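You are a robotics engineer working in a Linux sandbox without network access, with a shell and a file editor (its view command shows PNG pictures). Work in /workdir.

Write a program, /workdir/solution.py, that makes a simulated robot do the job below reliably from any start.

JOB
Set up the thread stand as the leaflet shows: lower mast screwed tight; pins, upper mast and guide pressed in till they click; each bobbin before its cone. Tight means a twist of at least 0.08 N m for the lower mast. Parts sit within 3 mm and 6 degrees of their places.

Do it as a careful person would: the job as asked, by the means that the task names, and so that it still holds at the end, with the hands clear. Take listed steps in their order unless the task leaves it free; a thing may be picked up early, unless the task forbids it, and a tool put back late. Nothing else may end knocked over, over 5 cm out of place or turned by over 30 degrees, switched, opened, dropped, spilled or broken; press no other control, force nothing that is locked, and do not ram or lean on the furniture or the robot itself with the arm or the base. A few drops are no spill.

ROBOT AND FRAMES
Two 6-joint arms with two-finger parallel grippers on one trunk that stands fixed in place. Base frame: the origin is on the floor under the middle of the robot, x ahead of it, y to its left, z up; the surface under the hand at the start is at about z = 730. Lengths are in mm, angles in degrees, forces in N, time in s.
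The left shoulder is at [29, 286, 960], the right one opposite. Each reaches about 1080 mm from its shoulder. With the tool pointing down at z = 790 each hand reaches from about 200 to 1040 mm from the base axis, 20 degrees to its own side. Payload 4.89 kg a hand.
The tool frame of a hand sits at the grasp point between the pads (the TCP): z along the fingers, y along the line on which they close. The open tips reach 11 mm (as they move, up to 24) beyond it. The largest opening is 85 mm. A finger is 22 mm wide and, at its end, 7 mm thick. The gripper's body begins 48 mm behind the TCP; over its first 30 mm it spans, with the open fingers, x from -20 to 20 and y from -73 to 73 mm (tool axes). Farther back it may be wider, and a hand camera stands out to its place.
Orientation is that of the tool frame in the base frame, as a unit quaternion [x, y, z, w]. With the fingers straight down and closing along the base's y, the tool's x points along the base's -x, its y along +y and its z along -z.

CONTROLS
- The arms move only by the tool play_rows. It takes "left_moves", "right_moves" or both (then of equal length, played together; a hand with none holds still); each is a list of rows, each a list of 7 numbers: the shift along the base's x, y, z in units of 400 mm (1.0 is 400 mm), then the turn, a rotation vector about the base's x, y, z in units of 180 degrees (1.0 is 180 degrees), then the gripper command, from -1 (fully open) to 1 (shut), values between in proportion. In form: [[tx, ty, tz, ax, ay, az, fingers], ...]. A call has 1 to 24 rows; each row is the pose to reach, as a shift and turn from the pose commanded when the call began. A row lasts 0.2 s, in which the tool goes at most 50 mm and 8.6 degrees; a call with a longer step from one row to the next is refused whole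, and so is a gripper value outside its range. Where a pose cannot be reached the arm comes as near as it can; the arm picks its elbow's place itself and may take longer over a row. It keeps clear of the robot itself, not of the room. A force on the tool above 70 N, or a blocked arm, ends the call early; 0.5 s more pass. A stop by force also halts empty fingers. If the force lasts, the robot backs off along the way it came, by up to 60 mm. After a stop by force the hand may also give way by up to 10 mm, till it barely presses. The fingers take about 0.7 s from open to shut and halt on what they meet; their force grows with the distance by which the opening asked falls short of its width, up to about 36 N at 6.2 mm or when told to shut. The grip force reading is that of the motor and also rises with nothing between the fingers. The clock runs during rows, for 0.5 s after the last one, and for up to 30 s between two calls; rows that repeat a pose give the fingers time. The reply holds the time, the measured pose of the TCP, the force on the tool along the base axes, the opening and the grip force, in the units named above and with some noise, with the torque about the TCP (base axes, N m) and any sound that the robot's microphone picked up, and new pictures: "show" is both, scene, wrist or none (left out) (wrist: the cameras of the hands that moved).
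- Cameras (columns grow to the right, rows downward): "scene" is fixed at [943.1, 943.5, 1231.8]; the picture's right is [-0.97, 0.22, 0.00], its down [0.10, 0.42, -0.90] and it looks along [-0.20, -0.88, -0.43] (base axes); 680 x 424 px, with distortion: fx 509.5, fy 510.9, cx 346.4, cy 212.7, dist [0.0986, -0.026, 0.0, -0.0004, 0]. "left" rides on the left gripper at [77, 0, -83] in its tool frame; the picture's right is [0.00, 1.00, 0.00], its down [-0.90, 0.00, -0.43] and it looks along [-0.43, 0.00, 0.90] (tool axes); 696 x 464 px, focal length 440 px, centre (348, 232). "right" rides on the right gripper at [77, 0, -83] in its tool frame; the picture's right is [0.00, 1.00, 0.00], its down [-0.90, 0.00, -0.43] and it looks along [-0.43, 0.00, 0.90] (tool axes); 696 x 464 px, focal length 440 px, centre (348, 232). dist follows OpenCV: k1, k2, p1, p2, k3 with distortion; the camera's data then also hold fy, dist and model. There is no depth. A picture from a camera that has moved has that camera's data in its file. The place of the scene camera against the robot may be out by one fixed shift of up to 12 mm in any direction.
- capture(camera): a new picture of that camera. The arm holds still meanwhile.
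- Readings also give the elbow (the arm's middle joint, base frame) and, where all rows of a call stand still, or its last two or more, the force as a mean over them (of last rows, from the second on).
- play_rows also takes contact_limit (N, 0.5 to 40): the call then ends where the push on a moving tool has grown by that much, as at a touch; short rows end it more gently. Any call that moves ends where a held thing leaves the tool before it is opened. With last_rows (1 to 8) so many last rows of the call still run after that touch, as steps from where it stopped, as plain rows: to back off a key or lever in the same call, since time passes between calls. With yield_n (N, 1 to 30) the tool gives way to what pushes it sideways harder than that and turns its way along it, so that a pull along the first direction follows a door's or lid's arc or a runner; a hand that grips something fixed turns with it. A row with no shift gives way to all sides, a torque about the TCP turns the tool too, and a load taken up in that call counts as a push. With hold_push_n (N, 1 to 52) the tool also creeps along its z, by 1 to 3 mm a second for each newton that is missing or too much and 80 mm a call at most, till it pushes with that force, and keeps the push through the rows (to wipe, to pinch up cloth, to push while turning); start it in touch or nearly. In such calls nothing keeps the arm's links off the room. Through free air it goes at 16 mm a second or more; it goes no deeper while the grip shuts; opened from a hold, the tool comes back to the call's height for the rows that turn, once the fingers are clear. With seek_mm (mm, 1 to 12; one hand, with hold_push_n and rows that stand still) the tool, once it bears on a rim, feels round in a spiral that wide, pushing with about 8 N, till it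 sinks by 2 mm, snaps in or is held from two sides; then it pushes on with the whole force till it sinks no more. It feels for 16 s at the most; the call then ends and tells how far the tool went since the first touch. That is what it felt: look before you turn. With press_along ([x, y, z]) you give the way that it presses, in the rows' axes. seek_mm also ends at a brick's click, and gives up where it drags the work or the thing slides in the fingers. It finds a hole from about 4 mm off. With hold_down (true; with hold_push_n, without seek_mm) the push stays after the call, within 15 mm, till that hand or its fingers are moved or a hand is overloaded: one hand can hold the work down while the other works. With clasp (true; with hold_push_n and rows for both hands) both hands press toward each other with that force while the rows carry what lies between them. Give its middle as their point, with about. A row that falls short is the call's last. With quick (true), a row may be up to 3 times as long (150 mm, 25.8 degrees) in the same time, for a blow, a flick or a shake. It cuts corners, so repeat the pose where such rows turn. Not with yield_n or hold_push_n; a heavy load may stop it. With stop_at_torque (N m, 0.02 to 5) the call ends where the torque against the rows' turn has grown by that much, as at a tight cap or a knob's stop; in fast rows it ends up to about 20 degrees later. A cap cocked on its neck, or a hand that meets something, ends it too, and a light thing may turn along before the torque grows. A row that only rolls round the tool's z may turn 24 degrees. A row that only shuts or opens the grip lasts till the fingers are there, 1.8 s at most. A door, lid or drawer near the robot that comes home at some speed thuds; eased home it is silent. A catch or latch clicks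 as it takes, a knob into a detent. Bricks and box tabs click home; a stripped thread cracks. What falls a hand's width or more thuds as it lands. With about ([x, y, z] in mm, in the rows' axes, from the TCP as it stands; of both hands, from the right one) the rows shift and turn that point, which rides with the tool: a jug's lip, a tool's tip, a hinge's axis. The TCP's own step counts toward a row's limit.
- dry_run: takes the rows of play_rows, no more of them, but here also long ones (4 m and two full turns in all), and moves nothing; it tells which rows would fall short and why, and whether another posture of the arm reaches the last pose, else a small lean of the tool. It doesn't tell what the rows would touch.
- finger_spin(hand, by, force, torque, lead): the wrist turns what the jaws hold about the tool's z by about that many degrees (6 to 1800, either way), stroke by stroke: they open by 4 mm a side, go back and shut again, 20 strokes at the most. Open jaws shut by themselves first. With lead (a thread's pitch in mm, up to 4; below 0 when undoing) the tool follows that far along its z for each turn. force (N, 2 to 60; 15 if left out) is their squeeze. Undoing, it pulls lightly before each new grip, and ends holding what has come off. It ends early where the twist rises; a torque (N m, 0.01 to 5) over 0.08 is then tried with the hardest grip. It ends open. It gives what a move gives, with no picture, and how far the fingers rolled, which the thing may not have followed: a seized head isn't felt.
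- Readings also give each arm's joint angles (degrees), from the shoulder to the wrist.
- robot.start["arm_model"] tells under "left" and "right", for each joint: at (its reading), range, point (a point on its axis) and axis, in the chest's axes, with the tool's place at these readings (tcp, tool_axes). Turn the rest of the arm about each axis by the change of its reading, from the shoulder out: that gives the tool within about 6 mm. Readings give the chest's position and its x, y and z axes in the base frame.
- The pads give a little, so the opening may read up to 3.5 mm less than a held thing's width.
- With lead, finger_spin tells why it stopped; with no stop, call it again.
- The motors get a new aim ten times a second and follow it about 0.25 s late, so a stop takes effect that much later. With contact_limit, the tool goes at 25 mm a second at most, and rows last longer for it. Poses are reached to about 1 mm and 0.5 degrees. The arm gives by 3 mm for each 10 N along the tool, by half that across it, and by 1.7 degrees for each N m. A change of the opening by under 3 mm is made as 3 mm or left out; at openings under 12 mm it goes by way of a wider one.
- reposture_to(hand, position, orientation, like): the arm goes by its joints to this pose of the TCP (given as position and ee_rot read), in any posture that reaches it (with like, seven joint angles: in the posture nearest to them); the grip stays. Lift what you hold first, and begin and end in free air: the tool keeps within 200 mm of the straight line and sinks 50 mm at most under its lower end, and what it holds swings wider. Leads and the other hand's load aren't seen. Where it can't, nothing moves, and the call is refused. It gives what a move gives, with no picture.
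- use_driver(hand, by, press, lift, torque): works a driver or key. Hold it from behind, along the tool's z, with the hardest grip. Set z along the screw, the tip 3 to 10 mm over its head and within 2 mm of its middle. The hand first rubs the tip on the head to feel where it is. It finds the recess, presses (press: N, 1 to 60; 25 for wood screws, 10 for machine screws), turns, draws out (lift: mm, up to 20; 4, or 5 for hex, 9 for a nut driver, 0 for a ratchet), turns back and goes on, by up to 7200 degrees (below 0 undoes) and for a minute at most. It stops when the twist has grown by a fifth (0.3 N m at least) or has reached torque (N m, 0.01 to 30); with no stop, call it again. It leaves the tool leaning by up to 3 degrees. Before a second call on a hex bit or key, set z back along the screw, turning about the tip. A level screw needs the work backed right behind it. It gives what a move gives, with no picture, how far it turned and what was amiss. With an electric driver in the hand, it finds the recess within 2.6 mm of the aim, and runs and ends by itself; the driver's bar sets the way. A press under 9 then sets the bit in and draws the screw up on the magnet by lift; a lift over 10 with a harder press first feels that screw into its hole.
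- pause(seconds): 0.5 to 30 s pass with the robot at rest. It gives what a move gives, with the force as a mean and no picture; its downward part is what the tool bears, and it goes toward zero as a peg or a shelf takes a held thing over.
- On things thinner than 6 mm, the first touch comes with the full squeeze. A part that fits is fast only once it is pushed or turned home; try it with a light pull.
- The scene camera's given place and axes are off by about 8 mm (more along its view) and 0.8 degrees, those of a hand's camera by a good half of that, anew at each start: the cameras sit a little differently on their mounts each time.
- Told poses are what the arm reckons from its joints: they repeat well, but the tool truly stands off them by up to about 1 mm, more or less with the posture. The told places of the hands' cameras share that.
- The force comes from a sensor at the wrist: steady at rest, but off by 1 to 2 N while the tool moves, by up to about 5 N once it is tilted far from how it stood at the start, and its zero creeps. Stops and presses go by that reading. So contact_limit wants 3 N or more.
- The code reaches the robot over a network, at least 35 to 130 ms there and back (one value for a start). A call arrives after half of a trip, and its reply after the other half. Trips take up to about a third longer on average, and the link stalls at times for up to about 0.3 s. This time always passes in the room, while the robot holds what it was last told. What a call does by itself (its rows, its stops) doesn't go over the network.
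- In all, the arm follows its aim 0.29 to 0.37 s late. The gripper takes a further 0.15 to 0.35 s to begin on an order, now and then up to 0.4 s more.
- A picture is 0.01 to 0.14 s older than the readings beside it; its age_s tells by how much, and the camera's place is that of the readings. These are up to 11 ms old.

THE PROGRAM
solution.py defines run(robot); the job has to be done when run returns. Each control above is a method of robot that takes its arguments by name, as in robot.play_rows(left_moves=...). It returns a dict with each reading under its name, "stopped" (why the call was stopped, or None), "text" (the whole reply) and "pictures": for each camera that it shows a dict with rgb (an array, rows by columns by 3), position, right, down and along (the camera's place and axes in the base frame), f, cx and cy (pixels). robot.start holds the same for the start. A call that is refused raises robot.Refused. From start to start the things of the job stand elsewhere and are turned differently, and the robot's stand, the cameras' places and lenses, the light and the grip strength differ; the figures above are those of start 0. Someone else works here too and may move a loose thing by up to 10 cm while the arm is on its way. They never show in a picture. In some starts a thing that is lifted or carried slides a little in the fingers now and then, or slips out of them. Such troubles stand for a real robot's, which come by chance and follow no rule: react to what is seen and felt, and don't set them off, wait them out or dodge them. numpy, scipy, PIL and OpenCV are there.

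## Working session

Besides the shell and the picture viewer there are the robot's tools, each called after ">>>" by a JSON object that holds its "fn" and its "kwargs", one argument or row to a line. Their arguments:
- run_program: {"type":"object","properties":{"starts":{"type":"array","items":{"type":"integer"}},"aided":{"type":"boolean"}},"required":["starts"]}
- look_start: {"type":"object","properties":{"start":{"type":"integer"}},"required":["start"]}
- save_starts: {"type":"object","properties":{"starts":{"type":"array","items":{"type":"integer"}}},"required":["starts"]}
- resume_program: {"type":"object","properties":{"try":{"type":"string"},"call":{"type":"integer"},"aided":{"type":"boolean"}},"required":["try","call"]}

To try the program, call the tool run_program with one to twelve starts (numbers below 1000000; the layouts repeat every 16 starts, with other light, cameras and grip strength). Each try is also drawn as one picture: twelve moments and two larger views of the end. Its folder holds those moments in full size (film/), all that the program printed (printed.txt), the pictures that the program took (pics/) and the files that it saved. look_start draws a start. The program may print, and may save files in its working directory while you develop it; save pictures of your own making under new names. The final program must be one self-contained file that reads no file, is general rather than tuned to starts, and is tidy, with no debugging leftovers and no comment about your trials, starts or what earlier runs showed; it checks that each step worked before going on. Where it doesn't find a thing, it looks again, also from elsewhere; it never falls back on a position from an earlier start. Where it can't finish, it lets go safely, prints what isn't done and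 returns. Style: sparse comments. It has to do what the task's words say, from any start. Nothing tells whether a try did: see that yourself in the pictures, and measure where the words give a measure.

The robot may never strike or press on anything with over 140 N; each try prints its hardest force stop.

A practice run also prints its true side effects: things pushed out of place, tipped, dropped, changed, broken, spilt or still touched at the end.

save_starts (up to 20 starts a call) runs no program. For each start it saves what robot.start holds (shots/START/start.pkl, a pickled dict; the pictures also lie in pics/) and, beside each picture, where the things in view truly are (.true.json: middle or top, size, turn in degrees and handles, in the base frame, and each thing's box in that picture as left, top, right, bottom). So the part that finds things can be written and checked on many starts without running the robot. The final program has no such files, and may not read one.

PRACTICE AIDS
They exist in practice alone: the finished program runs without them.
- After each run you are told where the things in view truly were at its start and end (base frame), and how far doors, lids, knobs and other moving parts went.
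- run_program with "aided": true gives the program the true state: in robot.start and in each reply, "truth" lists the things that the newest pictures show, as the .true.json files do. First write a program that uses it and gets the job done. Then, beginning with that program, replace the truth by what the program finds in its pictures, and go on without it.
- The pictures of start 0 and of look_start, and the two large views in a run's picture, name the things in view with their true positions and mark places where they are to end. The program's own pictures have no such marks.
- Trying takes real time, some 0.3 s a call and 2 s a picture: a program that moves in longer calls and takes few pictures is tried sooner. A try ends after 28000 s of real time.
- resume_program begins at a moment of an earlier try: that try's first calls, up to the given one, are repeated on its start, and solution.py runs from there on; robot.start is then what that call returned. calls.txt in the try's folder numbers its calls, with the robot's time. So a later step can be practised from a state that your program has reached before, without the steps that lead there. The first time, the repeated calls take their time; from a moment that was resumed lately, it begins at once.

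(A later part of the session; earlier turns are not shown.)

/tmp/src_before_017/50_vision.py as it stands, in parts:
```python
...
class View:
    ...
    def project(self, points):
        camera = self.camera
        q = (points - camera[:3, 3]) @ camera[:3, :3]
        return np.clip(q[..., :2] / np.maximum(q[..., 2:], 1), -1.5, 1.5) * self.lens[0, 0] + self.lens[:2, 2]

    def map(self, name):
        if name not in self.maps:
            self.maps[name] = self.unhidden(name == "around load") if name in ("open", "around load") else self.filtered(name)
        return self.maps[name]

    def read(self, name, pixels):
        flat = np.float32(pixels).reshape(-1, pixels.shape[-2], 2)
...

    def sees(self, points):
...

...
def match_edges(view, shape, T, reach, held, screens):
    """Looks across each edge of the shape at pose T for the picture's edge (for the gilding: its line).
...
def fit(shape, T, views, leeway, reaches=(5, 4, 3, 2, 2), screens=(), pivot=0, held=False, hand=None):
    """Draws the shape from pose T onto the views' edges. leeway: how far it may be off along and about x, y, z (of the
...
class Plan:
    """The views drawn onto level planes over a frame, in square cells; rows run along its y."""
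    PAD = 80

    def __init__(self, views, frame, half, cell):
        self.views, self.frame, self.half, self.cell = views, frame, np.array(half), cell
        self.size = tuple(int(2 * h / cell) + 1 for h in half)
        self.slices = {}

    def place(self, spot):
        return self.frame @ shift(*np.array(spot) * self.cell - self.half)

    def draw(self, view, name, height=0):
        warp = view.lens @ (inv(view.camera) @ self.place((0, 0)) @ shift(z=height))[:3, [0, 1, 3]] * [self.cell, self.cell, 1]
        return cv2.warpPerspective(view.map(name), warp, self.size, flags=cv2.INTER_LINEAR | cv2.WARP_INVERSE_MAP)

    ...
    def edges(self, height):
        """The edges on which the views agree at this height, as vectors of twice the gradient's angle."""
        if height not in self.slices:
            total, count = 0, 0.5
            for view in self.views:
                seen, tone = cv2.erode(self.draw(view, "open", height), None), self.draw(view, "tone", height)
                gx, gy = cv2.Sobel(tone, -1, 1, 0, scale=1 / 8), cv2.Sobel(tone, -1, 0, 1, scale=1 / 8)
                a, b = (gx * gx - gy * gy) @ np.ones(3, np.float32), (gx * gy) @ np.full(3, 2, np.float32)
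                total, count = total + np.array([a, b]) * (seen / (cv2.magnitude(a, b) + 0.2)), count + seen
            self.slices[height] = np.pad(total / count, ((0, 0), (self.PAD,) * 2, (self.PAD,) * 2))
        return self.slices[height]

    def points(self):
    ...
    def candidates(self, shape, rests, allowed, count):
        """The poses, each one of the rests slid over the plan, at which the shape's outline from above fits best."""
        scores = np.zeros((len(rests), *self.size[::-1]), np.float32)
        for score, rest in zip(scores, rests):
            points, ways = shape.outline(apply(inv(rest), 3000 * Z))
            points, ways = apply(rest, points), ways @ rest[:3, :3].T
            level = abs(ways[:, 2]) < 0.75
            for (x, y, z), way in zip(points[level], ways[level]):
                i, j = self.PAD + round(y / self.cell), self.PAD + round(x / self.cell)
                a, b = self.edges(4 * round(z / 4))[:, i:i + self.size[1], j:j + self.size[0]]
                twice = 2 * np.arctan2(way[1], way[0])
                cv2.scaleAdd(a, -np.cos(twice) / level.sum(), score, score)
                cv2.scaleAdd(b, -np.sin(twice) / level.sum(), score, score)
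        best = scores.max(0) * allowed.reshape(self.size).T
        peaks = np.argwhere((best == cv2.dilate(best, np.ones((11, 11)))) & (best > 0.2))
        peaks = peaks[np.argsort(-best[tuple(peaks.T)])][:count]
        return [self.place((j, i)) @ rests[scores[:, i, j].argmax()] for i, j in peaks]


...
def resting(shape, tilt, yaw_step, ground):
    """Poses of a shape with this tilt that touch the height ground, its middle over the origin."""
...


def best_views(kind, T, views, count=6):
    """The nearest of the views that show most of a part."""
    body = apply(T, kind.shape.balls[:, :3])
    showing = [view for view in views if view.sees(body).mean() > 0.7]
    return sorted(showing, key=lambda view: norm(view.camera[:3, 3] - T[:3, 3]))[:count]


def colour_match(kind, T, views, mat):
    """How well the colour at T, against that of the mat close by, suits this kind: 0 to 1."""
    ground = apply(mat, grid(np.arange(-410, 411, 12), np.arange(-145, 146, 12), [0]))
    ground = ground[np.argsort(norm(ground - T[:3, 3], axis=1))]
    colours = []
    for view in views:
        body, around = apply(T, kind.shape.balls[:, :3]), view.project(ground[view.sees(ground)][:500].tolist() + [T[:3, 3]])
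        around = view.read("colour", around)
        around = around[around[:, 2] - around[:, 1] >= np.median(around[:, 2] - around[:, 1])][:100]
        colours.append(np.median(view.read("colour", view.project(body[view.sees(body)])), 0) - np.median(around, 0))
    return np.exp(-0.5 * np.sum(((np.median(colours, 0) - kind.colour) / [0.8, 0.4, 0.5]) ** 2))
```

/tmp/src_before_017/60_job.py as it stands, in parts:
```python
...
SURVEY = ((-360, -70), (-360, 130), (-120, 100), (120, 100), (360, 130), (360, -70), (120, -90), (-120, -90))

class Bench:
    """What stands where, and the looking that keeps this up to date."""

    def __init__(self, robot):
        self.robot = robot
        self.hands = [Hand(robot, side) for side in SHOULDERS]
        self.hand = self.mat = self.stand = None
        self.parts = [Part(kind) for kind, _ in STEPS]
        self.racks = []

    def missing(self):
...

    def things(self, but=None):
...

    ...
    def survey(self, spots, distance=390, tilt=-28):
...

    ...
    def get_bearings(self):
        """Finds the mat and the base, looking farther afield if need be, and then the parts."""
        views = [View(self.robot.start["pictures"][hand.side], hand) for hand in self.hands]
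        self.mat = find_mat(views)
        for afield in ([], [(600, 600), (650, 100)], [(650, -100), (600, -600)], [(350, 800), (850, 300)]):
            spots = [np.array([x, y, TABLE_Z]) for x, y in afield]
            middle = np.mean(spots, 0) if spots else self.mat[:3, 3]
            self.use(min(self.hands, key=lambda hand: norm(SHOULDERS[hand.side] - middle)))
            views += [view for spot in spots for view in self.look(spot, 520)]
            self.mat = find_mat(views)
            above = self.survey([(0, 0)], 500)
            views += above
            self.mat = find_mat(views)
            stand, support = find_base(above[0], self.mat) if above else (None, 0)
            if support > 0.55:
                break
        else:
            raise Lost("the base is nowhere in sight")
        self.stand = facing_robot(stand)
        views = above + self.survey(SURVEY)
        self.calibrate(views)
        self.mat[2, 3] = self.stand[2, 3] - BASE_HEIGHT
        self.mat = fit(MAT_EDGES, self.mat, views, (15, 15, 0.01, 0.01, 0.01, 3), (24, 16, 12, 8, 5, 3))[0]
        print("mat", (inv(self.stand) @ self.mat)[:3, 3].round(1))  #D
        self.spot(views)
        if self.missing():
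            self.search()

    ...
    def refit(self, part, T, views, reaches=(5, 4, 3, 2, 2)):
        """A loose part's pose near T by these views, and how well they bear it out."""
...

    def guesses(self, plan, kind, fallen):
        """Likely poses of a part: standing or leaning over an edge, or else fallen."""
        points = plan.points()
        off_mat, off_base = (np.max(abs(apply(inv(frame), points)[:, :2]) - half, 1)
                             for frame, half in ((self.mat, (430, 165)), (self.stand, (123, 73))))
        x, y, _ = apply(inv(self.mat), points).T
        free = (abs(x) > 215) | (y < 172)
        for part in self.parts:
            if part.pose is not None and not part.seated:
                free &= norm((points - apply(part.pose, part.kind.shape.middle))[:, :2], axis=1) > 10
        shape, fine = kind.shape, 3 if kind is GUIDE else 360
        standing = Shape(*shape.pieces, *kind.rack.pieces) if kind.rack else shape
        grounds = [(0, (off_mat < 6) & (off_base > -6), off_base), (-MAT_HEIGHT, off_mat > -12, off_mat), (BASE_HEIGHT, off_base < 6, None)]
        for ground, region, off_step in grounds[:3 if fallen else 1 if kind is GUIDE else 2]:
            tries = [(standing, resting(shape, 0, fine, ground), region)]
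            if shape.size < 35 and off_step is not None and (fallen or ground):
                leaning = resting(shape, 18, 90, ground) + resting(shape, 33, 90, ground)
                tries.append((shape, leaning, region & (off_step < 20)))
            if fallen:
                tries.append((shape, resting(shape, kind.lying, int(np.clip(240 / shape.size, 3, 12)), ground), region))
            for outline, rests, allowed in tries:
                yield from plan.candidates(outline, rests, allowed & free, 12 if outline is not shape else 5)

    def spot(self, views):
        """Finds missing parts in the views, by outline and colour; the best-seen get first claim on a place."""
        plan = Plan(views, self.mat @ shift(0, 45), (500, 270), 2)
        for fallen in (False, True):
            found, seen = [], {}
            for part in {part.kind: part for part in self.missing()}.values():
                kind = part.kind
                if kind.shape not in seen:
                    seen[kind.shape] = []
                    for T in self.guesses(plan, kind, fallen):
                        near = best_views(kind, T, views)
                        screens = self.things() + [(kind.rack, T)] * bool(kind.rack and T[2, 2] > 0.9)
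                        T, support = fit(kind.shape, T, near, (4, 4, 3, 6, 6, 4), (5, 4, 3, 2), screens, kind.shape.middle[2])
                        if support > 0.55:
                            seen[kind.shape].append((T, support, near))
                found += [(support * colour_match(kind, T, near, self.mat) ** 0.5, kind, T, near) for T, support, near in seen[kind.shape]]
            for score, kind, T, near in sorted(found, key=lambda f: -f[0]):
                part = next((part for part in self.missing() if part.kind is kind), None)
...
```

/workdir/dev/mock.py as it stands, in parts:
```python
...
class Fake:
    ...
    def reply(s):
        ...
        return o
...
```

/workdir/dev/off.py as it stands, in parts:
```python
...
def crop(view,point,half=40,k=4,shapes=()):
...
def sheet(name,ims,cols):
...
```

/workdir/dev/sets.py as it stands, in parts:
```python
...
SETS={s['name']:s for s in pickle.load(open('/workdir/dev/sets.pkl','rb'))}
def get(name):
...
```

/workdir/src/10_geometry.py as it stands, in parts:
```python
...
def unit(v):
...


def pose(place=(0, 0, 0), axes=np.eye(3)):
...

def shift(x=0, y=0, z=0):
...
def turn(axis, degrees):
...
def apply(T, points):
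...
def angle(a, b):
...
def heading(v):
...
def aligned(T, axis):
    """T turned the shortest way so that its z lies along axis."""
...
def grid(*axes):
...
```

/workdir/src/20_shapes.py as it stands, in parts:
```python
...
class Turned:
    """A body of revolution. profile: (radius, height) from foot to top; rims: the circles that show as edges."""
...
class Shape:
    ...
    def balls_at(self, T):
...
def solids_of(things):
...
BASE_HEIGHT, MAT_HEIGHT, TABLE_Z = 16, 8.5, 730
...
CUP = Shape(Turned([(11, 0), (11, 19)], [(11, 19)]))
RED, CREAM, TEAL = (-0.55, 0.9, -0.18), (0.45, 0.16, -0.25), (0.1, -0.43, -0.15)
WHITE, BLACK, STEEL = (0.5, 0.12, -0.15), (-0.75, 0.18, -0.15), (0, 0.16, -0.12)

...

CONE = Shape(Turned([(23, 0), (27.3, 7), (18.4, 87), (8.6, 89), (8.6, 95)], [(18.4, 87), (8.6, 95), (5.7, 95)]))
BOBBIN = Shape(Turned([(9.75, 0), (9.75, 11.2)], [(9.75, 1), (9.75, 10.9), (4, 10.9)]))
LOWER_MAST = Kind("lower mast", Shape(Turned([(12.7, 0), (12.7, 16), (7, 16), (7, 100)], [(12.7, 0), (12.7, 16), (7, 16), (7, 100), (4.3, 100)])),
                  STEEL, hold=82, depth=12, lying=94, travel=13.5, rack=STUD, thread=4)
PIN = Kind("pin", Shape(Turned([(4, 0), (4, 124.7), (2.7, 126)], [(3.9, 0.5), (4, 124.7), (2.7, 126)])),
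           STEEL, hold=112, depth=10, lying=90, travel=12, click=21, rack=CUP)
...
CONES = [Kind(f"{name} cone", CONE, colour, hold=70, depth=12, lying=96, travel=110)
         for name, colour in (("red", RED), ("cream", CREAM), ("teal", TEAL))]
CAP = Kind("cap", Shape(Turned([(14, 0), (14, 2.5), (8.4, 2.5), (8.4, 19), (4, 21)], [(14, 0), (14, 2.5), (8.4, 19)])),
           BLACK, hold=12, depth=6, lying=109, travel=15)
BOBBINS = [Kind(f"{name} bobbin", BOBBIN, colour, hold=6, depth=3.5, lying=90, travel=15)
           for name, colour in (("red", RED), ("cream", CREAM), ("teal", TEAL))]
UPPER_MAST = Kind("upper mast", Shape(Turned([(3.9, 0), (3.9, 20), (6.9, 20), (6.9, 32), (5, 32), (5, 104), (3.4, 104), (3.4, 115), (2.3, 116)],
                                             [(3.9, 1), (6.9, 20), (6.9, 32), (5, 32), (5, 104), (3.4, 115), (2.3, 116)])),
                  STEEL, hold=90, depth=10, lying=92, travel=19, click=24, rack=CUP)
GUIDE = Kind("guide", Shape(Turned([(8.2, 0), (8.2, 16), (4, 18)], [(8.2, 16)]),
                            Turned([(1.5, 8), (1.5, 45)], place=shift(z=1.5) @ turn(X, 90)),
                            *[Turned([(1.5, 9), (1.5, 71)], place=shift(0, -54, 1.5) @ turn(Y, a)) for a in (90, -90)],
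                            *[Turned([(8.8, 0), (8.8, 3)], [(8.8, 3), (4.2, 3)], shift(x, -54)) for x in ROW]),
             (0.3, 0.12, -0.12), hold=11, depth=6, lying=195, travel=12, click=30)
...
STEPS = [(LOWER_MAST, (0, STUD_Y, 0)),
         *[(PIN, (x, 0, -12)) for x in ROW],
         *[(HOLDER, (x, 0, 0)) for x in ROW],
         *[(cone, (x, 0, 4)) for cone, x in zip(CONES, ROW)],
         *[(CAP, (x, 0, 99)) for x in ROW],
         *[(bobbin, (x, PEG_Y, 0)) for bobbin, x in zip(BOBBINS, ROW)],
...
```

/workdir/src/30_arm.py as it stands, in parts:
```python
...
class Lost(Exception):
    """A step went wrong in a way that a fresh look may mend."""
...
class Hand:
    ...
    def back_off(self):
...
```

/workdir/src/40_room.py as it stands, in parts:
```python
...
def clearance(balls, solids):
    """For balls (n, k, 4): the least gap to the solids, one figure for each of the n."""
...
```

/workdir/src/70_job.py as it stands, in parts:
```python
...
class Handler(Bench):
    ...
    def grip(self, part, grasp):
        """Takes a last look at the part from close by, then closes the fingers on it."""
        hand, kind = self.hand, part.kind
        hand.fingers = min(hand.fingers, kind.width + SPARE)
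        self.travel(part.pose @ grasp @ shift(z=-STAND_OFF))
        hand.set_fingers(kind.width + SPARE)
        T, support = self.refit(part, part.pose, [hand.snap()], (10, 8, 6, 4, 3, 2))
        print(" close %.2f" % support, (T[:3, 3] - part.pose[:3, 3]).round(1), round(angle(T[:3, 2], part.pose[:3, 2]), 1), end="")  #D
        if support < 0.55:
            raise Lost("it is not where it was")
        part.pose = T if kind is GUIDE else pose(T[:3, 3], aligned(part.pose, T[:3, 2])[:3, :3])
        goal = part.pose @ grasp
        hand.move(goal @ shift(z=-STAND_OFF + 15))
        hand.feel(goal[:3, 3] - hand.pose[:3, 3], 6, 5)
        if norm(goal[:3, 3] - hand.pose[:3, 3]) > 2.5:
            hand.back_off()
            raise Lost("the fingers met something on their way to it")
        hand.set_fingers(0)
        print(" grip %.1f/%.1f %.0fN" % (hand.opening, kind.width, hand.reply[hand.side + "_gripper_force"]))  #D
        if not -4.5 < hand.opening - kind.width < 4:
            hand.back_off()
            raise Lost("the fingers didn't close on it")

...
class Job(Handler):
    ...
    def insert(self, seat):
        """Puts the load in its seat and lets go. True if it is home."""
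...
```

```bash
cd /workdir && python3 - <<'E'
import re
def sub(f,a,b):
    s=open(f).read(); assert s.count(a)==1,(f,a,s.count(a)); open(f,'w').write(s.replace(a,b))
sub('src/20_shapes.py','Turned([(23, 0), (27.3, 7), (18.4, 87), (8.6, 89), (8.6, 95)], [(18.4, 87), (8.6, 95), (5.7, 95)])',
 'Turned([(23, 0), (27.1, 10), (17.5, 88.2), (8.7, 89), (8.7, 95)], [(27.1, 10), (17.5, 88.2), (8.7, 95), (5.5, 95)])')
sub('src/20_shapes.py','''RED, CREAM, TEAL = (-0.55, 0.9, -0.18), (0.45, 0.16, -0.25), (0.1, -0.43, -0.15)
WHITE, BLACK, STEEL = (0.5, 0.12, -0.15), (-0.75, 0.18, -0.15), (0, 0.16, -0.12)''',
'''RED, CREAM, TEAL = (-0.55, 0.9, -0.18), (0.45, 0.16, -0.25), (0.1, -0.43, -0.15)
WHITE, BLACK, STEEL, BRASSY = (0.5, 0.12, -0.15), (-0.75, 0.18, -0.15), (0, 0.15, -0.12), (0, 0.17, -0.3)''')
sub('src/20_shapes.py','STEEL, hold=82','BRASSY, hold=82')
s=open('src/50_vision.py').read(); i=s.index('def colour_match')
open('src/50_vision.py','w').write(s[:i]+'''def colour_match(kind, T, views, bare):
    """How well the colour at T, against that of the nearest bare points of the mat, suits this kind: 0 to 1."""
    bare = bare[np.argsort(norm(bare - T[:3, 3], axis=1))]
    body, colours = apply(T, kind.shape.balls[:, :3]), []
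    for view in views:
        own, around = (view.read("colour", view.project(points[view.sees(points)][:300].tolist() + [T[:3, 3]])) for points in (body, bare))
        colours.append(np.median(own, 0) - np.median(around, 0))
    return np.exp(-0.25 * np.sum(((np.median(colours, 0) - kind.colour) / [0.8, 0.4, 0.5]) ** 2))


''')
s=open('src/60_job.py').read(); i=s.index('    def guesses')
open('src/60_job.py','w').write(s[:i]+'''    def guesses(self, plan, kind, fallen):
        """Likely poses of a part: standing or leaning over an edge and, if asked, fallen."""
        points = plan.points()
        off_mat, off_base = beyond(self.mat, (430, 165), points), beyond(self.stand, (123, 73), points)
        x, y, _ = apply(inv(self.mat), points).T
        free = (abs(x) > 215) | (y < 172)
        for part in self.parts:
            if part.pose is not None and not part.seated:
                free &= norm((points - apply(part.pose, part.kind.shape.middle))[:, :2], axis=1) > 10
        shape, fine = kind.shape, 3 if kind is GUIDE else 360
        grounds = [(0, (off_mat < 6) & (off_base > -6), off_base), (-MAT_HEIGHT, off_mat > -12, off_mat), (BASE_HEIGHT, off_base < 6, None)]
        for ground, region, off_step in grounds[:3 if fallen else 1 if kind is GUIDE else 2]:
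            tries = [(shape, resting(shape, 0, fine, ground), region)]
            if kind.rack and not ground:
                tries.append((Shape(*shape.pieces, *kind.rack.pieces), resting(shape, 0, fine, ground), region))
            if shape.size < 35 and off_step is not None and (fallen or ground):
                leaning = resting(shape, 18, 90, ground) + resting(shape, 33, 90, ground)
                tries.append((shape, leaning, region & (off_step < 20)))
            if fallen:
                tries.append((shape, resting(shape, kind.lying, int(np.clip(240 / shape.size, 3, 12)), ground), region))
            for outline, rests, allowed in tries:
                yield from plan.candidates(outline, rests, allowed & free, 12 if outline is not shape else 6)

    def sightings(self, plan, kind, fallen):
        """The poses at which the plan's views show this kind's shape, each with its support and those views."""
        for T in self.guesses(plan, kind, fallen):
            near = best_views(kind, T, plan.views)
            screens = self.things() + [(kind.rack, T)] * bool(kind.rack and T[2, 2] > 0.9)
            T, support = fit(kind.shape, T, near, (4, 4, 3, 6, 6, 4), (5, 4, 3, 2), screens, kind.shape.middle[2])
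            if support > 0.55 and T[2, 2] < 0.7 and kind.width < 22:
                # The mat's rim and label can pass for a small lying part, but they did so from the outset.
                before = fit(kind.shape, T, best_views(kind, T, self.first_views), np.ones(6), (3, 2))[1]
                support *= np.interp(support - before, (0.1, 0.25), (0.72, 1))
            support *= 0.9 ** sum(norm(apply(T, kind.shape.middle) - miss) < 15 for miss in self.misses)
            if support > 0.55:
                yield T, support, near

    def spot(self, views, least=0.66):
        """Finds missing parts in the views, by outline and colour; the best-seen get first claim on a place."""
        plan = Plan(views, self.mat @ shift(0, 45), (500, 270), 2)
        bare = apply(self.mat, grid(np.arange(-410, 411, 12), np.arange(-145, 146, 12), [0]))
        bare = bare[beyond(self.stand, (123, 73), bare) > 10]
        for fallen in (False, True):
            found, seen = [], {}
            for kind in dict.fromkeys(part.kind for part in self.missing()):
                if kind.shape not in seen:
                    seen[kind.shape] = list(self.sightings(plan, kind, fallen))
                found += [(support * colour_match(kind, T, near, bare), kind, T, near) for T, support, near in seen[kind.shape]]
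            for score, kind, T, near in sorted(found, key=lambda f: -f[0]):
                part = next((part for part in self.missing() if part.kind is kind), None)
                balls = kind.shape.balls_at(T)[None]
                others = solids_of([(p.kind.shape, p.pose) for p in self.parts if p.pose is not None] + self.racks * (not kind.rack))
                if part and score > (least if fallen else 0.76) and min(clearance(balls, others)[0], clearance(balls, self.ground())[0] + 2) > -2.5:
                    part.pose = self.refit(part, T, near)[0]
                    self.hand.reply["time_s"] < 70 and score > 0.72 or print("  spot", kind.name, round(score, 2), apply(inv(self.mat), apply(part.pose, kind.shape.middle)).round(), round(angle(part.pose[:3, 2], Z)))  #D
                    if kind.rack and T[2, 2] > 0.9 and all(norm(T[:2, 3] - R[:2, 3]) > 10 for _, R in self.racks):
                        self.racks.append((kind.rack, aligned(part.pose, Z)))

    def review(self, views):
        """Checks the loose parts against the views; one that is not where it was becomes missing."""
        for part in self.parts:
            near = [] if part.pose is None or part.seated else best_views(part.kind, part.pose, views)
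            if near:
                T, support = self.refit(part, part.pose, near)
                part.pose = T if support > 0.6 else None

    def miss(self, part):
        """Notes that the part was not found where it was thought to be."""
        self.misses.append(apply(part.pose, part.kind.shape.middle))
        part.pose = None

    def search(self, point=None):
        """Looks for what is missing: round point if one is given, then all over the mat, then aslant."""
        rounds = [(SURVEY, 390, -28, 0.66), (SURVEY, 330, 15, 0.56)]
        if point is not None:
            middle = apply(inv(self.mat), point)[:2]
            rounds.insert(0, (middle + [(-90, -50), (90, -50), (0, 90)], 330, -28, 0.7))
        views = []
        for spots, distance, tilt, least in rounds:
            views += self.survey(spots, distance, tilt)
            self.review(views)
            self.spot(views, least)
            if not self.missing():
                break


''')
sub('src/60_job.py','''        self.racks = []
''','''        self.racks, self.misses, self.first_views = [], [], []
''')
sub('src/60_job.py','''        self.spot(views)
        if self.missing''','''        self.first_views = views
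        self.spot(views)
        if self.missing''')
sub('src/60_job.py','''class Bench:''','''def beyond(frame, half, points):
    """How far the points lie outside the rectangle with these half sizes."""
    return np.max(abs(apply(inv(frame), points)[:, :2]) - half, 1)


class Bench:''')
sub('src/70_job.py','''        if support < 0.55:
            raise Lost("it is not where it was")''','''        if support < 0.55:
            self.miss(part)
            raise Lost("it is not where it was")''')
sub('src/70_job.py','''            hand.back_off()
            raise Lost("the fingers didn't close on it")''','''            self.miss(part)
            hand.back_off()
            raise Lost("the fingers didn't close on it")''')
E
cat > dev/det.py <<'E'
"""initial detection on all datasets: det.py k n"""
exec(open('/workdir/dev/sets.py').read())
k,n=map(int,sys.argv[1:3])
for name in list(SETS)[k::n]:
    j,V,true=get(name); j.first_views=V
    j.hand.reply['time_s']=0
    if true is None: j.first_views=get('018_start56')[1]; j.hand.reply['time_s']=100
    t=time.time(); print(name); j.spot(V)
    err=[]
    if true:
        for p in j.parts:
            if p.pose is not None:
                d=min(norm(p.pose[:2,3]-T[:2,3]) for q,T in zip(j.parts,true) if q.kind is p.kind)
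                if d>4: err.append((p.kind.name,round(d)))
    print('   %.0fs'%(time.time()-t),[p.kind.name for p in j.missing()],err,flush=True)
E
(python3 dev/det.py 0 2 > /tmp/o0 & python3 dev/det.py 1 2 >/tmp/o1; wait); cat /tmp/o0 /tmp/o1
```

```text
010_start32
  spot cone holder 0.71 [ 106. -148.   16.] 0
  spot red cone 0.7 [420. 101.  57.] 0
   18s [] [('pin', 7)]
010_start35
   13s [] []
010_start38
   8s [] []
010_start42
  spot pin 0.71 [-252.  115.   72.] 0
  spot cap 0.69 [  68. -176.    7.] 28
  spot cap 0.68 [ 117. -175.    7.] 32
   16s [] []
010_start44
  spot guide 0.71 [296. -64.   5.] 0
  spot upper mast 0.68 [329.  99.  61.] 0
   28s [] []
015_start1
  spot pin 0.68 [-306.  113.   70.] 0
  spot cream cone 0.68 [ -43. -158.   58.] 0
   15s [] []
017_start49
   14s [] []
018_start56
   6s [] []
019b
  spot guide 0.9 [311. -93.   6.] 0
  spot cap 0.88 [-150.  -60.   11.] 0
  spot red bobbin 0.87 [-240.  -30.    6.] 0
  spot cap 0.85 [ 175. -110.   14.] 12
  spot cone holder 0.85 [214.  24.  17.] 0
  spot teal bobbin 0.84 [-13. 116.   6.] 0
  spot cone holder 0.84 [-367.  -65.   17.] 0
  spot pin 0.83 [-303.  114.   70.] 0
  spot teal cone 0.8 [-184.   47.   58.] 0
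  spot cone holder 0.79 [152. -89.  17.] 0
  spot lower mast 0.78 [-91.  90.  23.] 0
  spot cap 0.84 [ 33. -31.  27.] 0
  spot cream bobbin 0.82 [156. 142.  10.] 89
  spot cream cone 0.75 [-379.   38.   58.] 0
  spot upper mast 0.71 [-32.  93.   6.] 91
  spot pin 0.7 [174.  42.   4.] 90
   18s ['pin', 'red cone'] []
010_start34
   13s [] []
010_start37
   9s [] []
010_start40
   8s [] []
010_start43
  spot pin 0.69 [-251.  113.   70.] 0
   11s [] []
011_start0
   9s [] [('pin', 7)]
016_start13
   11s ['red cone'] [('teal cone', 7)]
018_start54
   12s [] [('pin', 8)]
019a
  spot teal bobbin 0.93 [-13. 116.   6.] 0
  spot guide 0.91 [311. -93.   6.] 0
  spot cap 0.88 [-150.  -60.   11.] 0
  spot red bobbin 0.88 [-240.  -30.    6.] 0
  spot cone holder 0.86 [-367.  -65.   17.] 0
  spot cone holder 0.86 [214.  24.  17.] 0
  spot cone holder 0.82 [152. -89.  17.] 0
  spot cap 0.82 [ 175. -110.   14.] 11
  spot lower mast 0.81 [-91.  90.  23.] 0
  spot pin 0.8 [-303.  114.   71.] 0
  spot cream cone 0.79 [-379.   38.   58.] 0
  spot teal cone 0.79 [-184.   47.   58.] 0
  spot cap 0.83 [ 33. -32.  27.] 0
  spot cream bobbin 0.76 [157. 143.  10.] 98
  spot pin 0.74 [175.  42.   4.] 89
   17s ['pin', 'red cone', 'upper mast'] []
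```

```bash
cd /workdir && cat > /tmp/a.py <<'E'
exec(open('/workdir/dev/sets.py').read())
def info(j,V,kind,fallen,top=4):
    plan = Plan(V, j.mat @ shift(0, 45), (500, 270), 2)
    bare = apply(j.mat, grid(np.arange(-410, 411, 12), np.arange(-145, 146, 12), [0])); bare = bare[beyond(j.stand, (123, 73), bare) > 10]
    R=[]
    for T in j.guesses(plan,kind,fallen):
        near = best_views(kind, T, V); screens = j.things() + [(kind.rack, T)] * bool(kind.rack and T[2, 2] > 0.9)
        T, s = fit(kind.shape, T, near, (4, 4, 3, 6, 6, 4), (5, 4, 3, 2), screens, kind.shape.middle[2])
        if s>.4: R.append((s,colour_match(kind,T,near,bare),T,len(near)))
    for s,c,T,n in sorted(R,key=lambda r:-r[0]*r[1])[:top]: print('  ',kind.name,'%.2f %.2f'%(s,c),apply(inv(j.mat),T[:3,3]).round(1),'tilt %.1f'%angle(T[:3,2],Z),n)
for name,kind,f,top in (('010_start32',PIN,False,7),('016_start13',CONES[0],True,3),('015_start1',PIN,False,6),('015_start1',CONES[1],False,2),('010_start44',UPPER_MAST,False,3),('010_start44',GUIDE,False,2),('010_start42',CAP,False,5),('019b',PIN,False,8)):
    j,V,true=get(name); j.first_views=V; print(name); info(j,V,kind,f,top)
    if true: print([apply(inv(j.mat),T[:3,3]).round(1) for p,T in zip(j.parts,true) if p.kind is kind])
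j,V,_=get('019b'); T=shift(893,312,j.mat[2,3]); print(apply(inv(j.mat),T[:3,3]))
near=best_views(PIN,T,V); T,s=fit(PIN.shape,T,near,(4,4,3,6,6,4),(8,6,5,4,3,2),[],63); print(s,len(near),T[:3,3])
sheet('a.png',[crop(v,apply(T,63*Z),70,3) for v in near],3)
E
python3 /tmp/a.py
```

```text
010_start32
   pin 0.79 0.97 [-196.7  116.3    0.5] tilt 0.1 5
   pin 0.79 0.97 [-196.7  116.3    0.5] tilt 0.1 5
   pin 0.78 0.97 [-252.   116.4    0.4] tilt 0.3 3
   pin 0.78 0.97 [-252.   116.4    0.4] tilt 0.3 3
   pin 0.76 0.97 [-306.8  115.6    0.8] tilt 0.4 3
   pin 0.76 0.97 [-306.8  115.6    0.8] tilt 0.4 3
   pin 0.52 0.98 [326.8 102.2  -2.7] tilt 2.1 2
[array([-196.6,  116.2,    0.5]), array([-251.5,  116.4,    0.4]), array([-305.7,  108.8,    1.1])]
016_start13
   red cone 0.78 0.71 [334.  182.4  19.5] tilt 94.8 1
   red cone 0.45 0.64 [-457.3  -38.9   21.5] tilt 97.2 1
   red cone 0.80 0.35 [ -34.3 -146.     0.3] tilt 0.0 6
[array([334.1, 185.1,  22.1])]
015_start1
   pin 0.77 0.98 [-251.6  113.6    0.2] tilt 0.1 4
   pin 0.73 0.99 [-195.3  114.    -0.1] tilt 0.6 1
   pin 0.73 0.99 [-195.3  114.    -0.1] tilt 0.6 1
   pin 0.70 0.97 [-305.5  111.7    0.2] tilt 0.8 2
   pin 0.70 0.97 [-305.5  111.7    0.2] tilt 0.8 2
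   pin 0.67 0.99 [333.8  98.9   0. ] tilt 1.0 1
[array([-252.4,  113.8,    0.3]), array([-195.2,  114. ,   -0.1]), array([-306.2,  112.4,    0.1])]
015_start1
   cream cone 0.70 0.97 [ -42.9 -157.7    0.1] tilt 0.2 5
   cream cone 0.86 0.49 [-192.5   50.5    0.3] tilt 0.0 4
[array([ -43. , -157.7,   -0. ])]
010_start44
   upper mast 0.76 0.90 [329.2  99.1  -0.4] tilt 0.3 3
   upper mast 0.76 0.90 [329.2  99.1  -0.4] tilt 0.3 3
   upper mast 0.54 1.00 [-304.   119.     0.9] tilt 1.6 4
[array([329.2,  99.2,  -0.5])]
010_start44
   guide 0.82 0.87 [288.  -95.2  -0.3] tilt 0.6 3
   guide 0.65 0.96 [314.2   9.5  -0.8] tilt 2.1 4
[array([287.8, -95.2,   0.2])]
010_start42
   cap 0.83 0.99 [368.2 -48.2   0.9] tilt 0.4 4
   cap 0.73 0.95 [  68.1 -170.5   -2.5] tilt 28.5 6
   cap 0.73 0.93 [ 116.6 -169.1   -2.5] tilt 31.8 4
   cap 0.63 0.98 [  68.5 -173.2   -3.7] tilt 11.8 6
   cap 0.56 0.98 [ 118.5 -173.9   -6.7] tilt 10.0 5
[array([368.2, -48.3,   0.4]), array([  68. , -170.6,   -2.7]), array([ 116.8, -169.2,   -2.6])]
019b
   pin 0.84 0.99 [-302.7  113.9    0.1] tilt 0.1 5
   pin 0.83 0.99 [-302.7  113.8    0.1] tilt 0.1 5
   pin 0.53 0.96 [-92.8  86.5   1. ] tilt 1.0 3
   pin 0.47 0.92 [ 138.9 -101.     0.1] tilt 1.2 2
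   pin 0.47 0.92 [ 138.9 -101.     0.1] tilt 1.2 2
   pin 0.45 0.89 [-347.6  -69.8   -0.4] tilt 2.5 2
   pin 0.45 0.89 [-347.6  -69.8   -0.4] tilt 2.5 2
[-300.79  -91.08    0.01]
0.8241497834240964 3 [893.25 311.63 738.27]
```

View /workdir/pics/a.png

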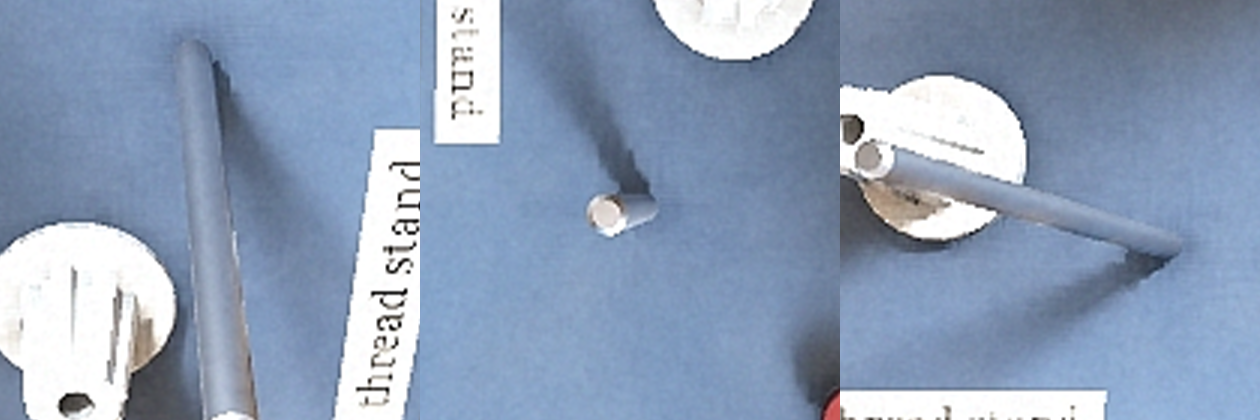

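```bash
cd /workdir && python3 - <<'E'
def sub(f,a,b):
    s=open(f).read(); assert s.count(a)==1,(f,a,s.count(a)); open(f,'w').write(s.replace(a,b))
sub('src/50_vision.py','''    return np.exp(-0.25 * np.sum(((np.median(colours, 0) - kind.colour) / [0.8, 0.4, 0.5]) ** 2))''',
'''    known = [kind.colour] + [other.colour for other, _ in STEPS]
    misfit = np.sum(((np.median(colours, 0) - known) / [0.8, 0.4, 0.5]) ** 2, 1)
    return np.exp(0.25 * (misfit.min() - misfit[0]))''')
sub('src/50_vision.py','suits this kind: 0 to 1.','suits this kind: 1 if none suits better.')
sub('src/50_vision.py','view.sees(body).mean() > 0.7','view.sees(body).mean() > 0.55')
E
cat > /tmp/a.py <<'E'
exec(open('/workdir/dev/sets.py').read())
for nm in ('019a','019b'):
  j,V,_=get(nm); plan = Plan(V, j.mat @ shift(0, 45), (500, 270), 2)
  for sh in (PIN.shape,Shape(Turned([(4,0),(4,124)],[(3.6,124)])),Shape(Turned([(4,0),(4,128)],[(3.6,128)]))):
    c=plan.candidates(sh,resting(sh,0,360,0),np.ones(len(plan.points()),bool),200)
    print(nm,len(c),[i for i,T in enumerate(c) if norm(T[:2,3]-[893,312])<6],[i for i,T in enumerate(c) if norm(T[:2,3]-[1040,169])<6])
j,V,_=get('019a'); plan = Plan(V, j.mat @ shift(0, 45), (500, 270), 2)
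T0=None
for T in j.guesses(plan,UPPER_MAST,True):
    near=best_views(UPPER_MAST,T,V); T2,s=fit(UPPER_MAST.shape,T,near,(4,4,3,6,6,4),(5,4,3,2),[],UPPER_MAST.shape.middle[2])
    if abs(T[2,2])<.5 and T[2,3]-j.mat[2,3]<12 and T[2,3]>j.mat[2,3]: print(apply(inv(j.mat),apply(T2,UPPER_MAST.shape.middle)).round(),round(s,2),len(near),T2[:3,2].round(2))
E
python3 /tmp/a.py
```

```text
019a 31 [] [6]
019a 151 [] [0]
019a 145 [] [3]
019b 10 [] [0]
019b 112 [8] [0]
019b 125 [] [5]
[-421.  -49.    7.] 0.55 2 [ 0.71 -0.7  -0.03]
[-422.  -34.    3.] 0.57 2 [ 0.72 -0.69 -0.08]
[-423.  -68.    1.] 0.57 2 [ 0.7  -0.71  0.04]
[ 343. -119.    4.] 0.6 2 [-0.74 -0.68 -0.02]
[-423. -100.    1.] 0.58 2 [-0.69  0.72 -0.1 ]
[-32.  92.   6.] 0.66 3 [-0.47 -0.88 -0.03]
[-422.  -50.    3.] 0.55 3 [ 0.71 -0.71  0.02]
[427.  -3.  -1.] 0.58 2 [ 0.71 -0.71 -0.02]
[-425. -100.   -6.] 0.62 2 [-0.69  0.72 -0.05]
[428.  11.  -5.] 0.57 2 [ 0.71 -0.7   0.01]
[428.  61.  -2.] 0.61 2 [-0.71  0.7  -0.04]
[428.  32.  -5.] 0.61 2 [ 0.71 -0.71  0.01]
```

```bash
cd /workdir && python3 - <<'E'
def sub(f,a,b):
    s=open(f).read(); assert s.count(a)==1,(f,a,s.count(a)); open(f,'w').write(s.replace(a,b))
sub('src/50_vision.py','''    """The views drawn onto level planes over a frame, in square cells; rows run along its y."""
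    PAD = 80

    def __init__(self, views, frame, half, cell):
        self.views, self.frame, self.half, self.cell = views, frame, np.array(half), cell
''','''    """The views drawn onto level planes over a frame, in square cells; rows run along its y.
    Edges that the earlier plan has too count for less."""
    PAD = 80

    def __init__(self, views, frame, half, cell, earlier=None):
        self.views, self.frame, self.half, self.cell, self.earlier = views, frame, np.array(half), cell, earlier
''')
sub('src/50_vision.py','''        return self.slices[height]
''','''            if self.earlier:
                old = cv2.dilate(cv2.magnitude(*self.earlier.edges(height)), None)
                self.slices[height] *= np.float32(np.interp(old, (0.15, 0.4), (1, 0.3)))
        return self.slices[height]
''')
sub('src/50_vision.py','(best > 0.2)','(best > 0.08)')
sub('src/60_job.py','''        self.racks, self.misses, self.first_views = [], [], []
''','''        self.racks, self.misses = [], []
''')
sub('src/60_job.py','self.hand = self.mat = self.stand = None','self.hand = self.mat = self.stand = self.first_plan = None')
sub('src/60_job.py','''        self.first_views = views
''','')
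sub('src/60_job.py','best_views(kind, T, self.first_views)','best_views(kind, T, self.first_plan.views)')
sub('src/60_job.py','''        plan = Plan(views, self.mat @ shift(0, 45), (500, 270), 2)
''','')
sub('src/60_job.py','''            found, seen = [], {}
''','''            plan = Plan(views, self.mat @ shift(0, 45), (500, 270), 2, self.first_plan if fallen else None)
            self.first_plan = self.first_plan or plan
            found, seen = [], {}
''')
sub('src/60_job.py','12 if outline is not shape else 6)','12 if kind.rack else 6)')
sub('dev/det.py','''j.first_views=V
''','''
''')
sub('dev/det.py',"j.first_views=get('018_start56')[1];","j.first_plan=Plan(get('018_start56')[1],j.mat@shift(0,45),(500,270),2);")
E
(python3 dev/det.py 0 2 > /tmp/o0 & python3 dev/det.py 1 2 >/tmp/o1; wait); cat /tmp/o0 /tmp/o1
```

```text
010_start32
  spot cone holder 0.71 [ 106. -148.   16.] 0
   25s [] [('pin', 7)]
010_start35
   17s [] []
010_start38
   11s [] []
010_start42
  spot cap 0.72 [ 117. -175.    7.] 31
   27s [] []
010_start44
  spot upper mast 0.7 [329.  99.  61.] 0
   18s [] []
015_start1
  spot cream cone 0.68 [ -43. -158.   58.] 0
   26s [] []
017_start49
   16s [] []
018_start56
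   9s [] []
019b
  spot red bobbin 0.91 [-240.  -30.    6.] 0
  spot guide 0.9 [311. -93.   6.] 0
  spot cap 0.89 [-150.  -60.   11.] 0
  spot lower mast 0.87 [-91.  90.  23.] 0
  spot teal bobbin 0.86 [-13. 116.   6.] 0
  spot cap 0.86 [ 175. -110.   14.] 12
  spot cone holder 0.86 [214.  24.  17.] 0
  spot cone holder 0.85 [-367.  -65.   17.] 0
  spot teal cone 0.85 [-184.   47.   58.] 0
  spot pin 0.84 [-303.  114.   70.] 0
  spot cone holder 0.78 [152. -89.  17.] 0
  spot cream cone 0.77 [-379.   38.   58.] 0
  spot cap 0.85 [ 33. -31.  27.] 0
  spot pin 0.85 [-301.  -91.   70.] 0
  spot cream bobbin 0.82 [156. 142.  10.] 89
  spot upper mast 0.71 [-32.  93.   6.] 91
  spot pin 0.69 [174.  42.   4.] 90
   35s ['red cone'] []
010_start34
   15s [] []
010_start37
   12s [] []
010_start40
   14s [] []
010_start43
   16s [] []
011_start0
   11s [] [('pin', 7)]
016_start13
   16s [] [('teal cone', 7)]
018_start54
   15s [] [('pin', 10)]
019a
  spot teal bobbin 0.93 [-13. 116.   6.] 0
  spot red bobbin 0.92 [-240.  -30.    6.] 0
  spot guide 0.9 [311. -93.   6.] 0
  spot lower mast 0.89 [-91.  90.  23.] 0
  spot cap 0.89 [-150.  -60.   11.] 0
  spot cone holder 0.87 [-368.  -65.   17.] 0
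  spot cone holder 0.86 [214.  24.  17.] 0
  spot teal cone 0.84 [-184.   47.   58.] 0
  spot cap 0.84 [ 175. -110.   14.] 12
  spot cream cone 0.82 [-379.   38.   58.] 0
  spot pin 0.8 [-303.  114.   71.] 0
  spot cone holder 0.8 [152. -89.  17.] 0
  spot cap 0.83 [ 33. -32.  27.] 0
   29s ['pin', 'pin', 'red cone', 'cream bobbin', 'upper mast'] []
```

```bash
cd /workdir && cat >> dev/sets.py <<'E'
def show(v,shape,T,half=55,k=4,screens=[],held=False):
    im=cv2.resize(v.picture['rgb'][...,::-1],None,fx=k,fy=k,interpolation=cv2.INTER_CUBIC)
    p,pull,miss,st=match_edges(v,shape,T,2,held,screens)
    q=st*np.exp(-.5*miss**2)
    for (x,y),s in zip((v.project(p)+.5)*k-.5,q): cv2.circle(im,(int(x),int(y)),2,(0,int(255*s),int(255*(1-s))),-1)
    c=(v.project(apply(T,shape.middle))+.5)*k
    im=cv2.getRectSubPix(im,(2*half*k,2*half*k),(float(c[0]),float(c[1]))); cv2.putText(im,'%.2f'%q.mean(),(5,20),0,.7,(255,255,255),2); return im
E
cat > /tmp/a.py <<'E'
exec(open('/workdir/dev/sets.py').read())
j,V,_=get('019a'); F=get('018_start56')[1]; j.first_plan=Plan(F,j.mat@shift(0,45),(500,270),2); plan = Plan(V, j.mat @ shift(0, 45), (500, 270), 2,j.first_plan)
ims=[]
for kind,at in ((PIN,(174,42)),(UPPER_MAST,(-32,93)),(BOBBINS[1],(156,142))):
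    R=[]
    for i,T in enumerate(j.guesses(plan,kind,True)):
        if norm(apply(inv(j.mat),apply(T,kind.shape.middle))[:2]-at)<20:
            near=best_views(kind,T,V); T2,s=fit(kind.shape,T,near,(4,4,3,6,6,4),(5,4,3,2),[],kind.shape.middle[2])
            before = fit(kind.shape, T2, best_views(kind, T2, F), np.ones(6), (3, 2))[1]
            print(kind.name,i,apply(inv(j.mat),apply(T2,kind.shape.middle)).round(),round(s,2),round(before,2),len(near),T2[:3,2].round(2)); R.append((s,T2,near))
    if R:
        s,T,near=max(R,key=lambda r:r[0]); ims+=[show(v,kind.shape,T,*((90,3) if kind.rack else (30,9))) for v in (near*3)[:3]]
sheet('a.png',ims,3)
E
python3 /tmp/a.py
```

```text
pin 10 [188.  30.  69.] 0.35 0.21 3 [-0.02 -0.    1.  ]
pin 19 [188.  30.  69.] 0.35 0.21 3 [-0.02 -0.    1.  ]
pin 24 [186.  50.   4.] 0.64 0.29 4 [-0.2  -0.98  0.  ]
upper mast 28 [-32.  92.   6.] 0.66 0.22 3 [-0.47 -0.88 -0.03]
upper mast 32 [-49.  88.   4.] 0.55 0.31 3 [0.46 0.89 0.  ]
```

View /workdir/pics/a.png

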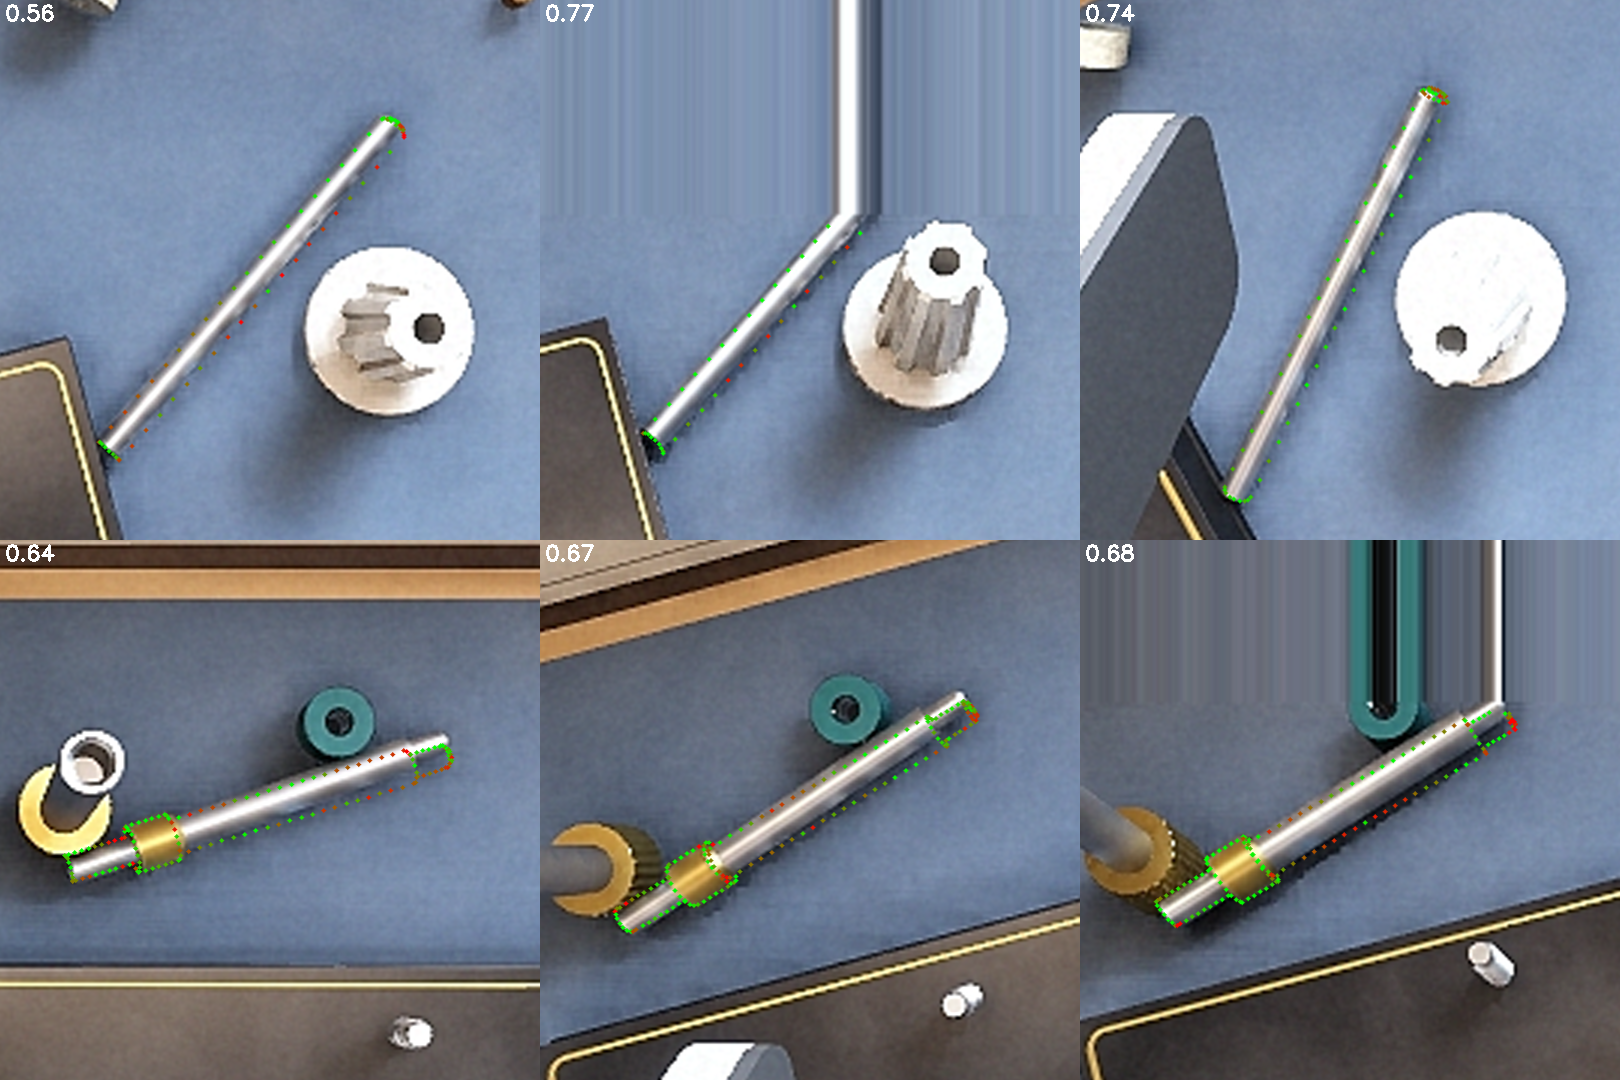

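```bash
cd /workdir && cat > /tmp/a.py <<'E'
exec(open('/workdir/dev/sets.py').read())
j,V,_=get('019a'); F=get('018_start56')[1]; j.first_plan=Plan(F,j.mat@shift(0,45),(500,270),2); plan = Plan(V, j.mat @ shift(0, 45), (500, 270), 2,j.first_plan); plain=Plan(V, j.mat @ shift(0, 45), (500, 270), 2)
for pl in (plan,plain):
    c=pl.candidates(BOBBIN,resting(BOBBIN,90,12,0),np.ones(len(plan.points()),bool),200)
    print([i for i,T in enumerate(c) if norm(apply(inv(j.mat),apply(T,BOBBIN.middle))[:2]-(156,142))<8],len(c))
ims=[]
for kind,at in ((PIN,(174,42)),(UPPER_MAST,(-32,93))):
    for T in j.guesses(plan,kind,True):
        if norm(apply(inv(j.mat),apply(T,kind.shape.middle))[:2]-at)<20 and abs(T[2,2])<.3:
            near=best_views(kind,T,V); R=[]; side=unit(np.cross(T[:3,2],Z)); m=apply(T,kind.shape.middle)
            t=time.time()
            for d,a in grid((-3,-1.5,0,1.5,3),(-2,0,2)):
                S=shift(*m+d*side)@turn(Z,a)@shift(*-m)@T
                T2,s=fit(kind.shape,S,near,(3,3,1,3,3,3),(3,2,2),[],kind.shape.middle[2]); R.append((s,T2))
            print(time.time()-t,np.array([s for s,_ in R]).reshape(5,3).T)
            s,T2=max(R,key=lambda r:r[0]); print(apply(T2,kind.shape.middle),apply(T2,[0,0,63]),heading(T2[:3,2])); ims+=[show(v,kind.shape,T2,90,3) for v in (near*3)[:3]]
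            break
sheet('a.png',ims,3)
E
python3 /tmp/a.py
```

```text
[12] 200
[0] 200
0.2596569061279297 [[0.47 0.55 0.55 0.53 0.56]
 [0.55 0.6  0.54 0.7  0.65]
 [0.56 0.55 0.55 0.64 0.66]]
[ 647.78 -132.85  742.31] [ 649.16 -125.76  742.44] -101.03370907305776
0.30589938163757324 [[0.58 0.52 0.59 0.57 0.54]
 [0.55 0.64 0.64 0.59 0.55]
 [0.66 0.65 0.67 0.61 0.52]]
[831.8   -7.38 743.92] [831.04  -8.78 743.88] -118.3389657228682
```

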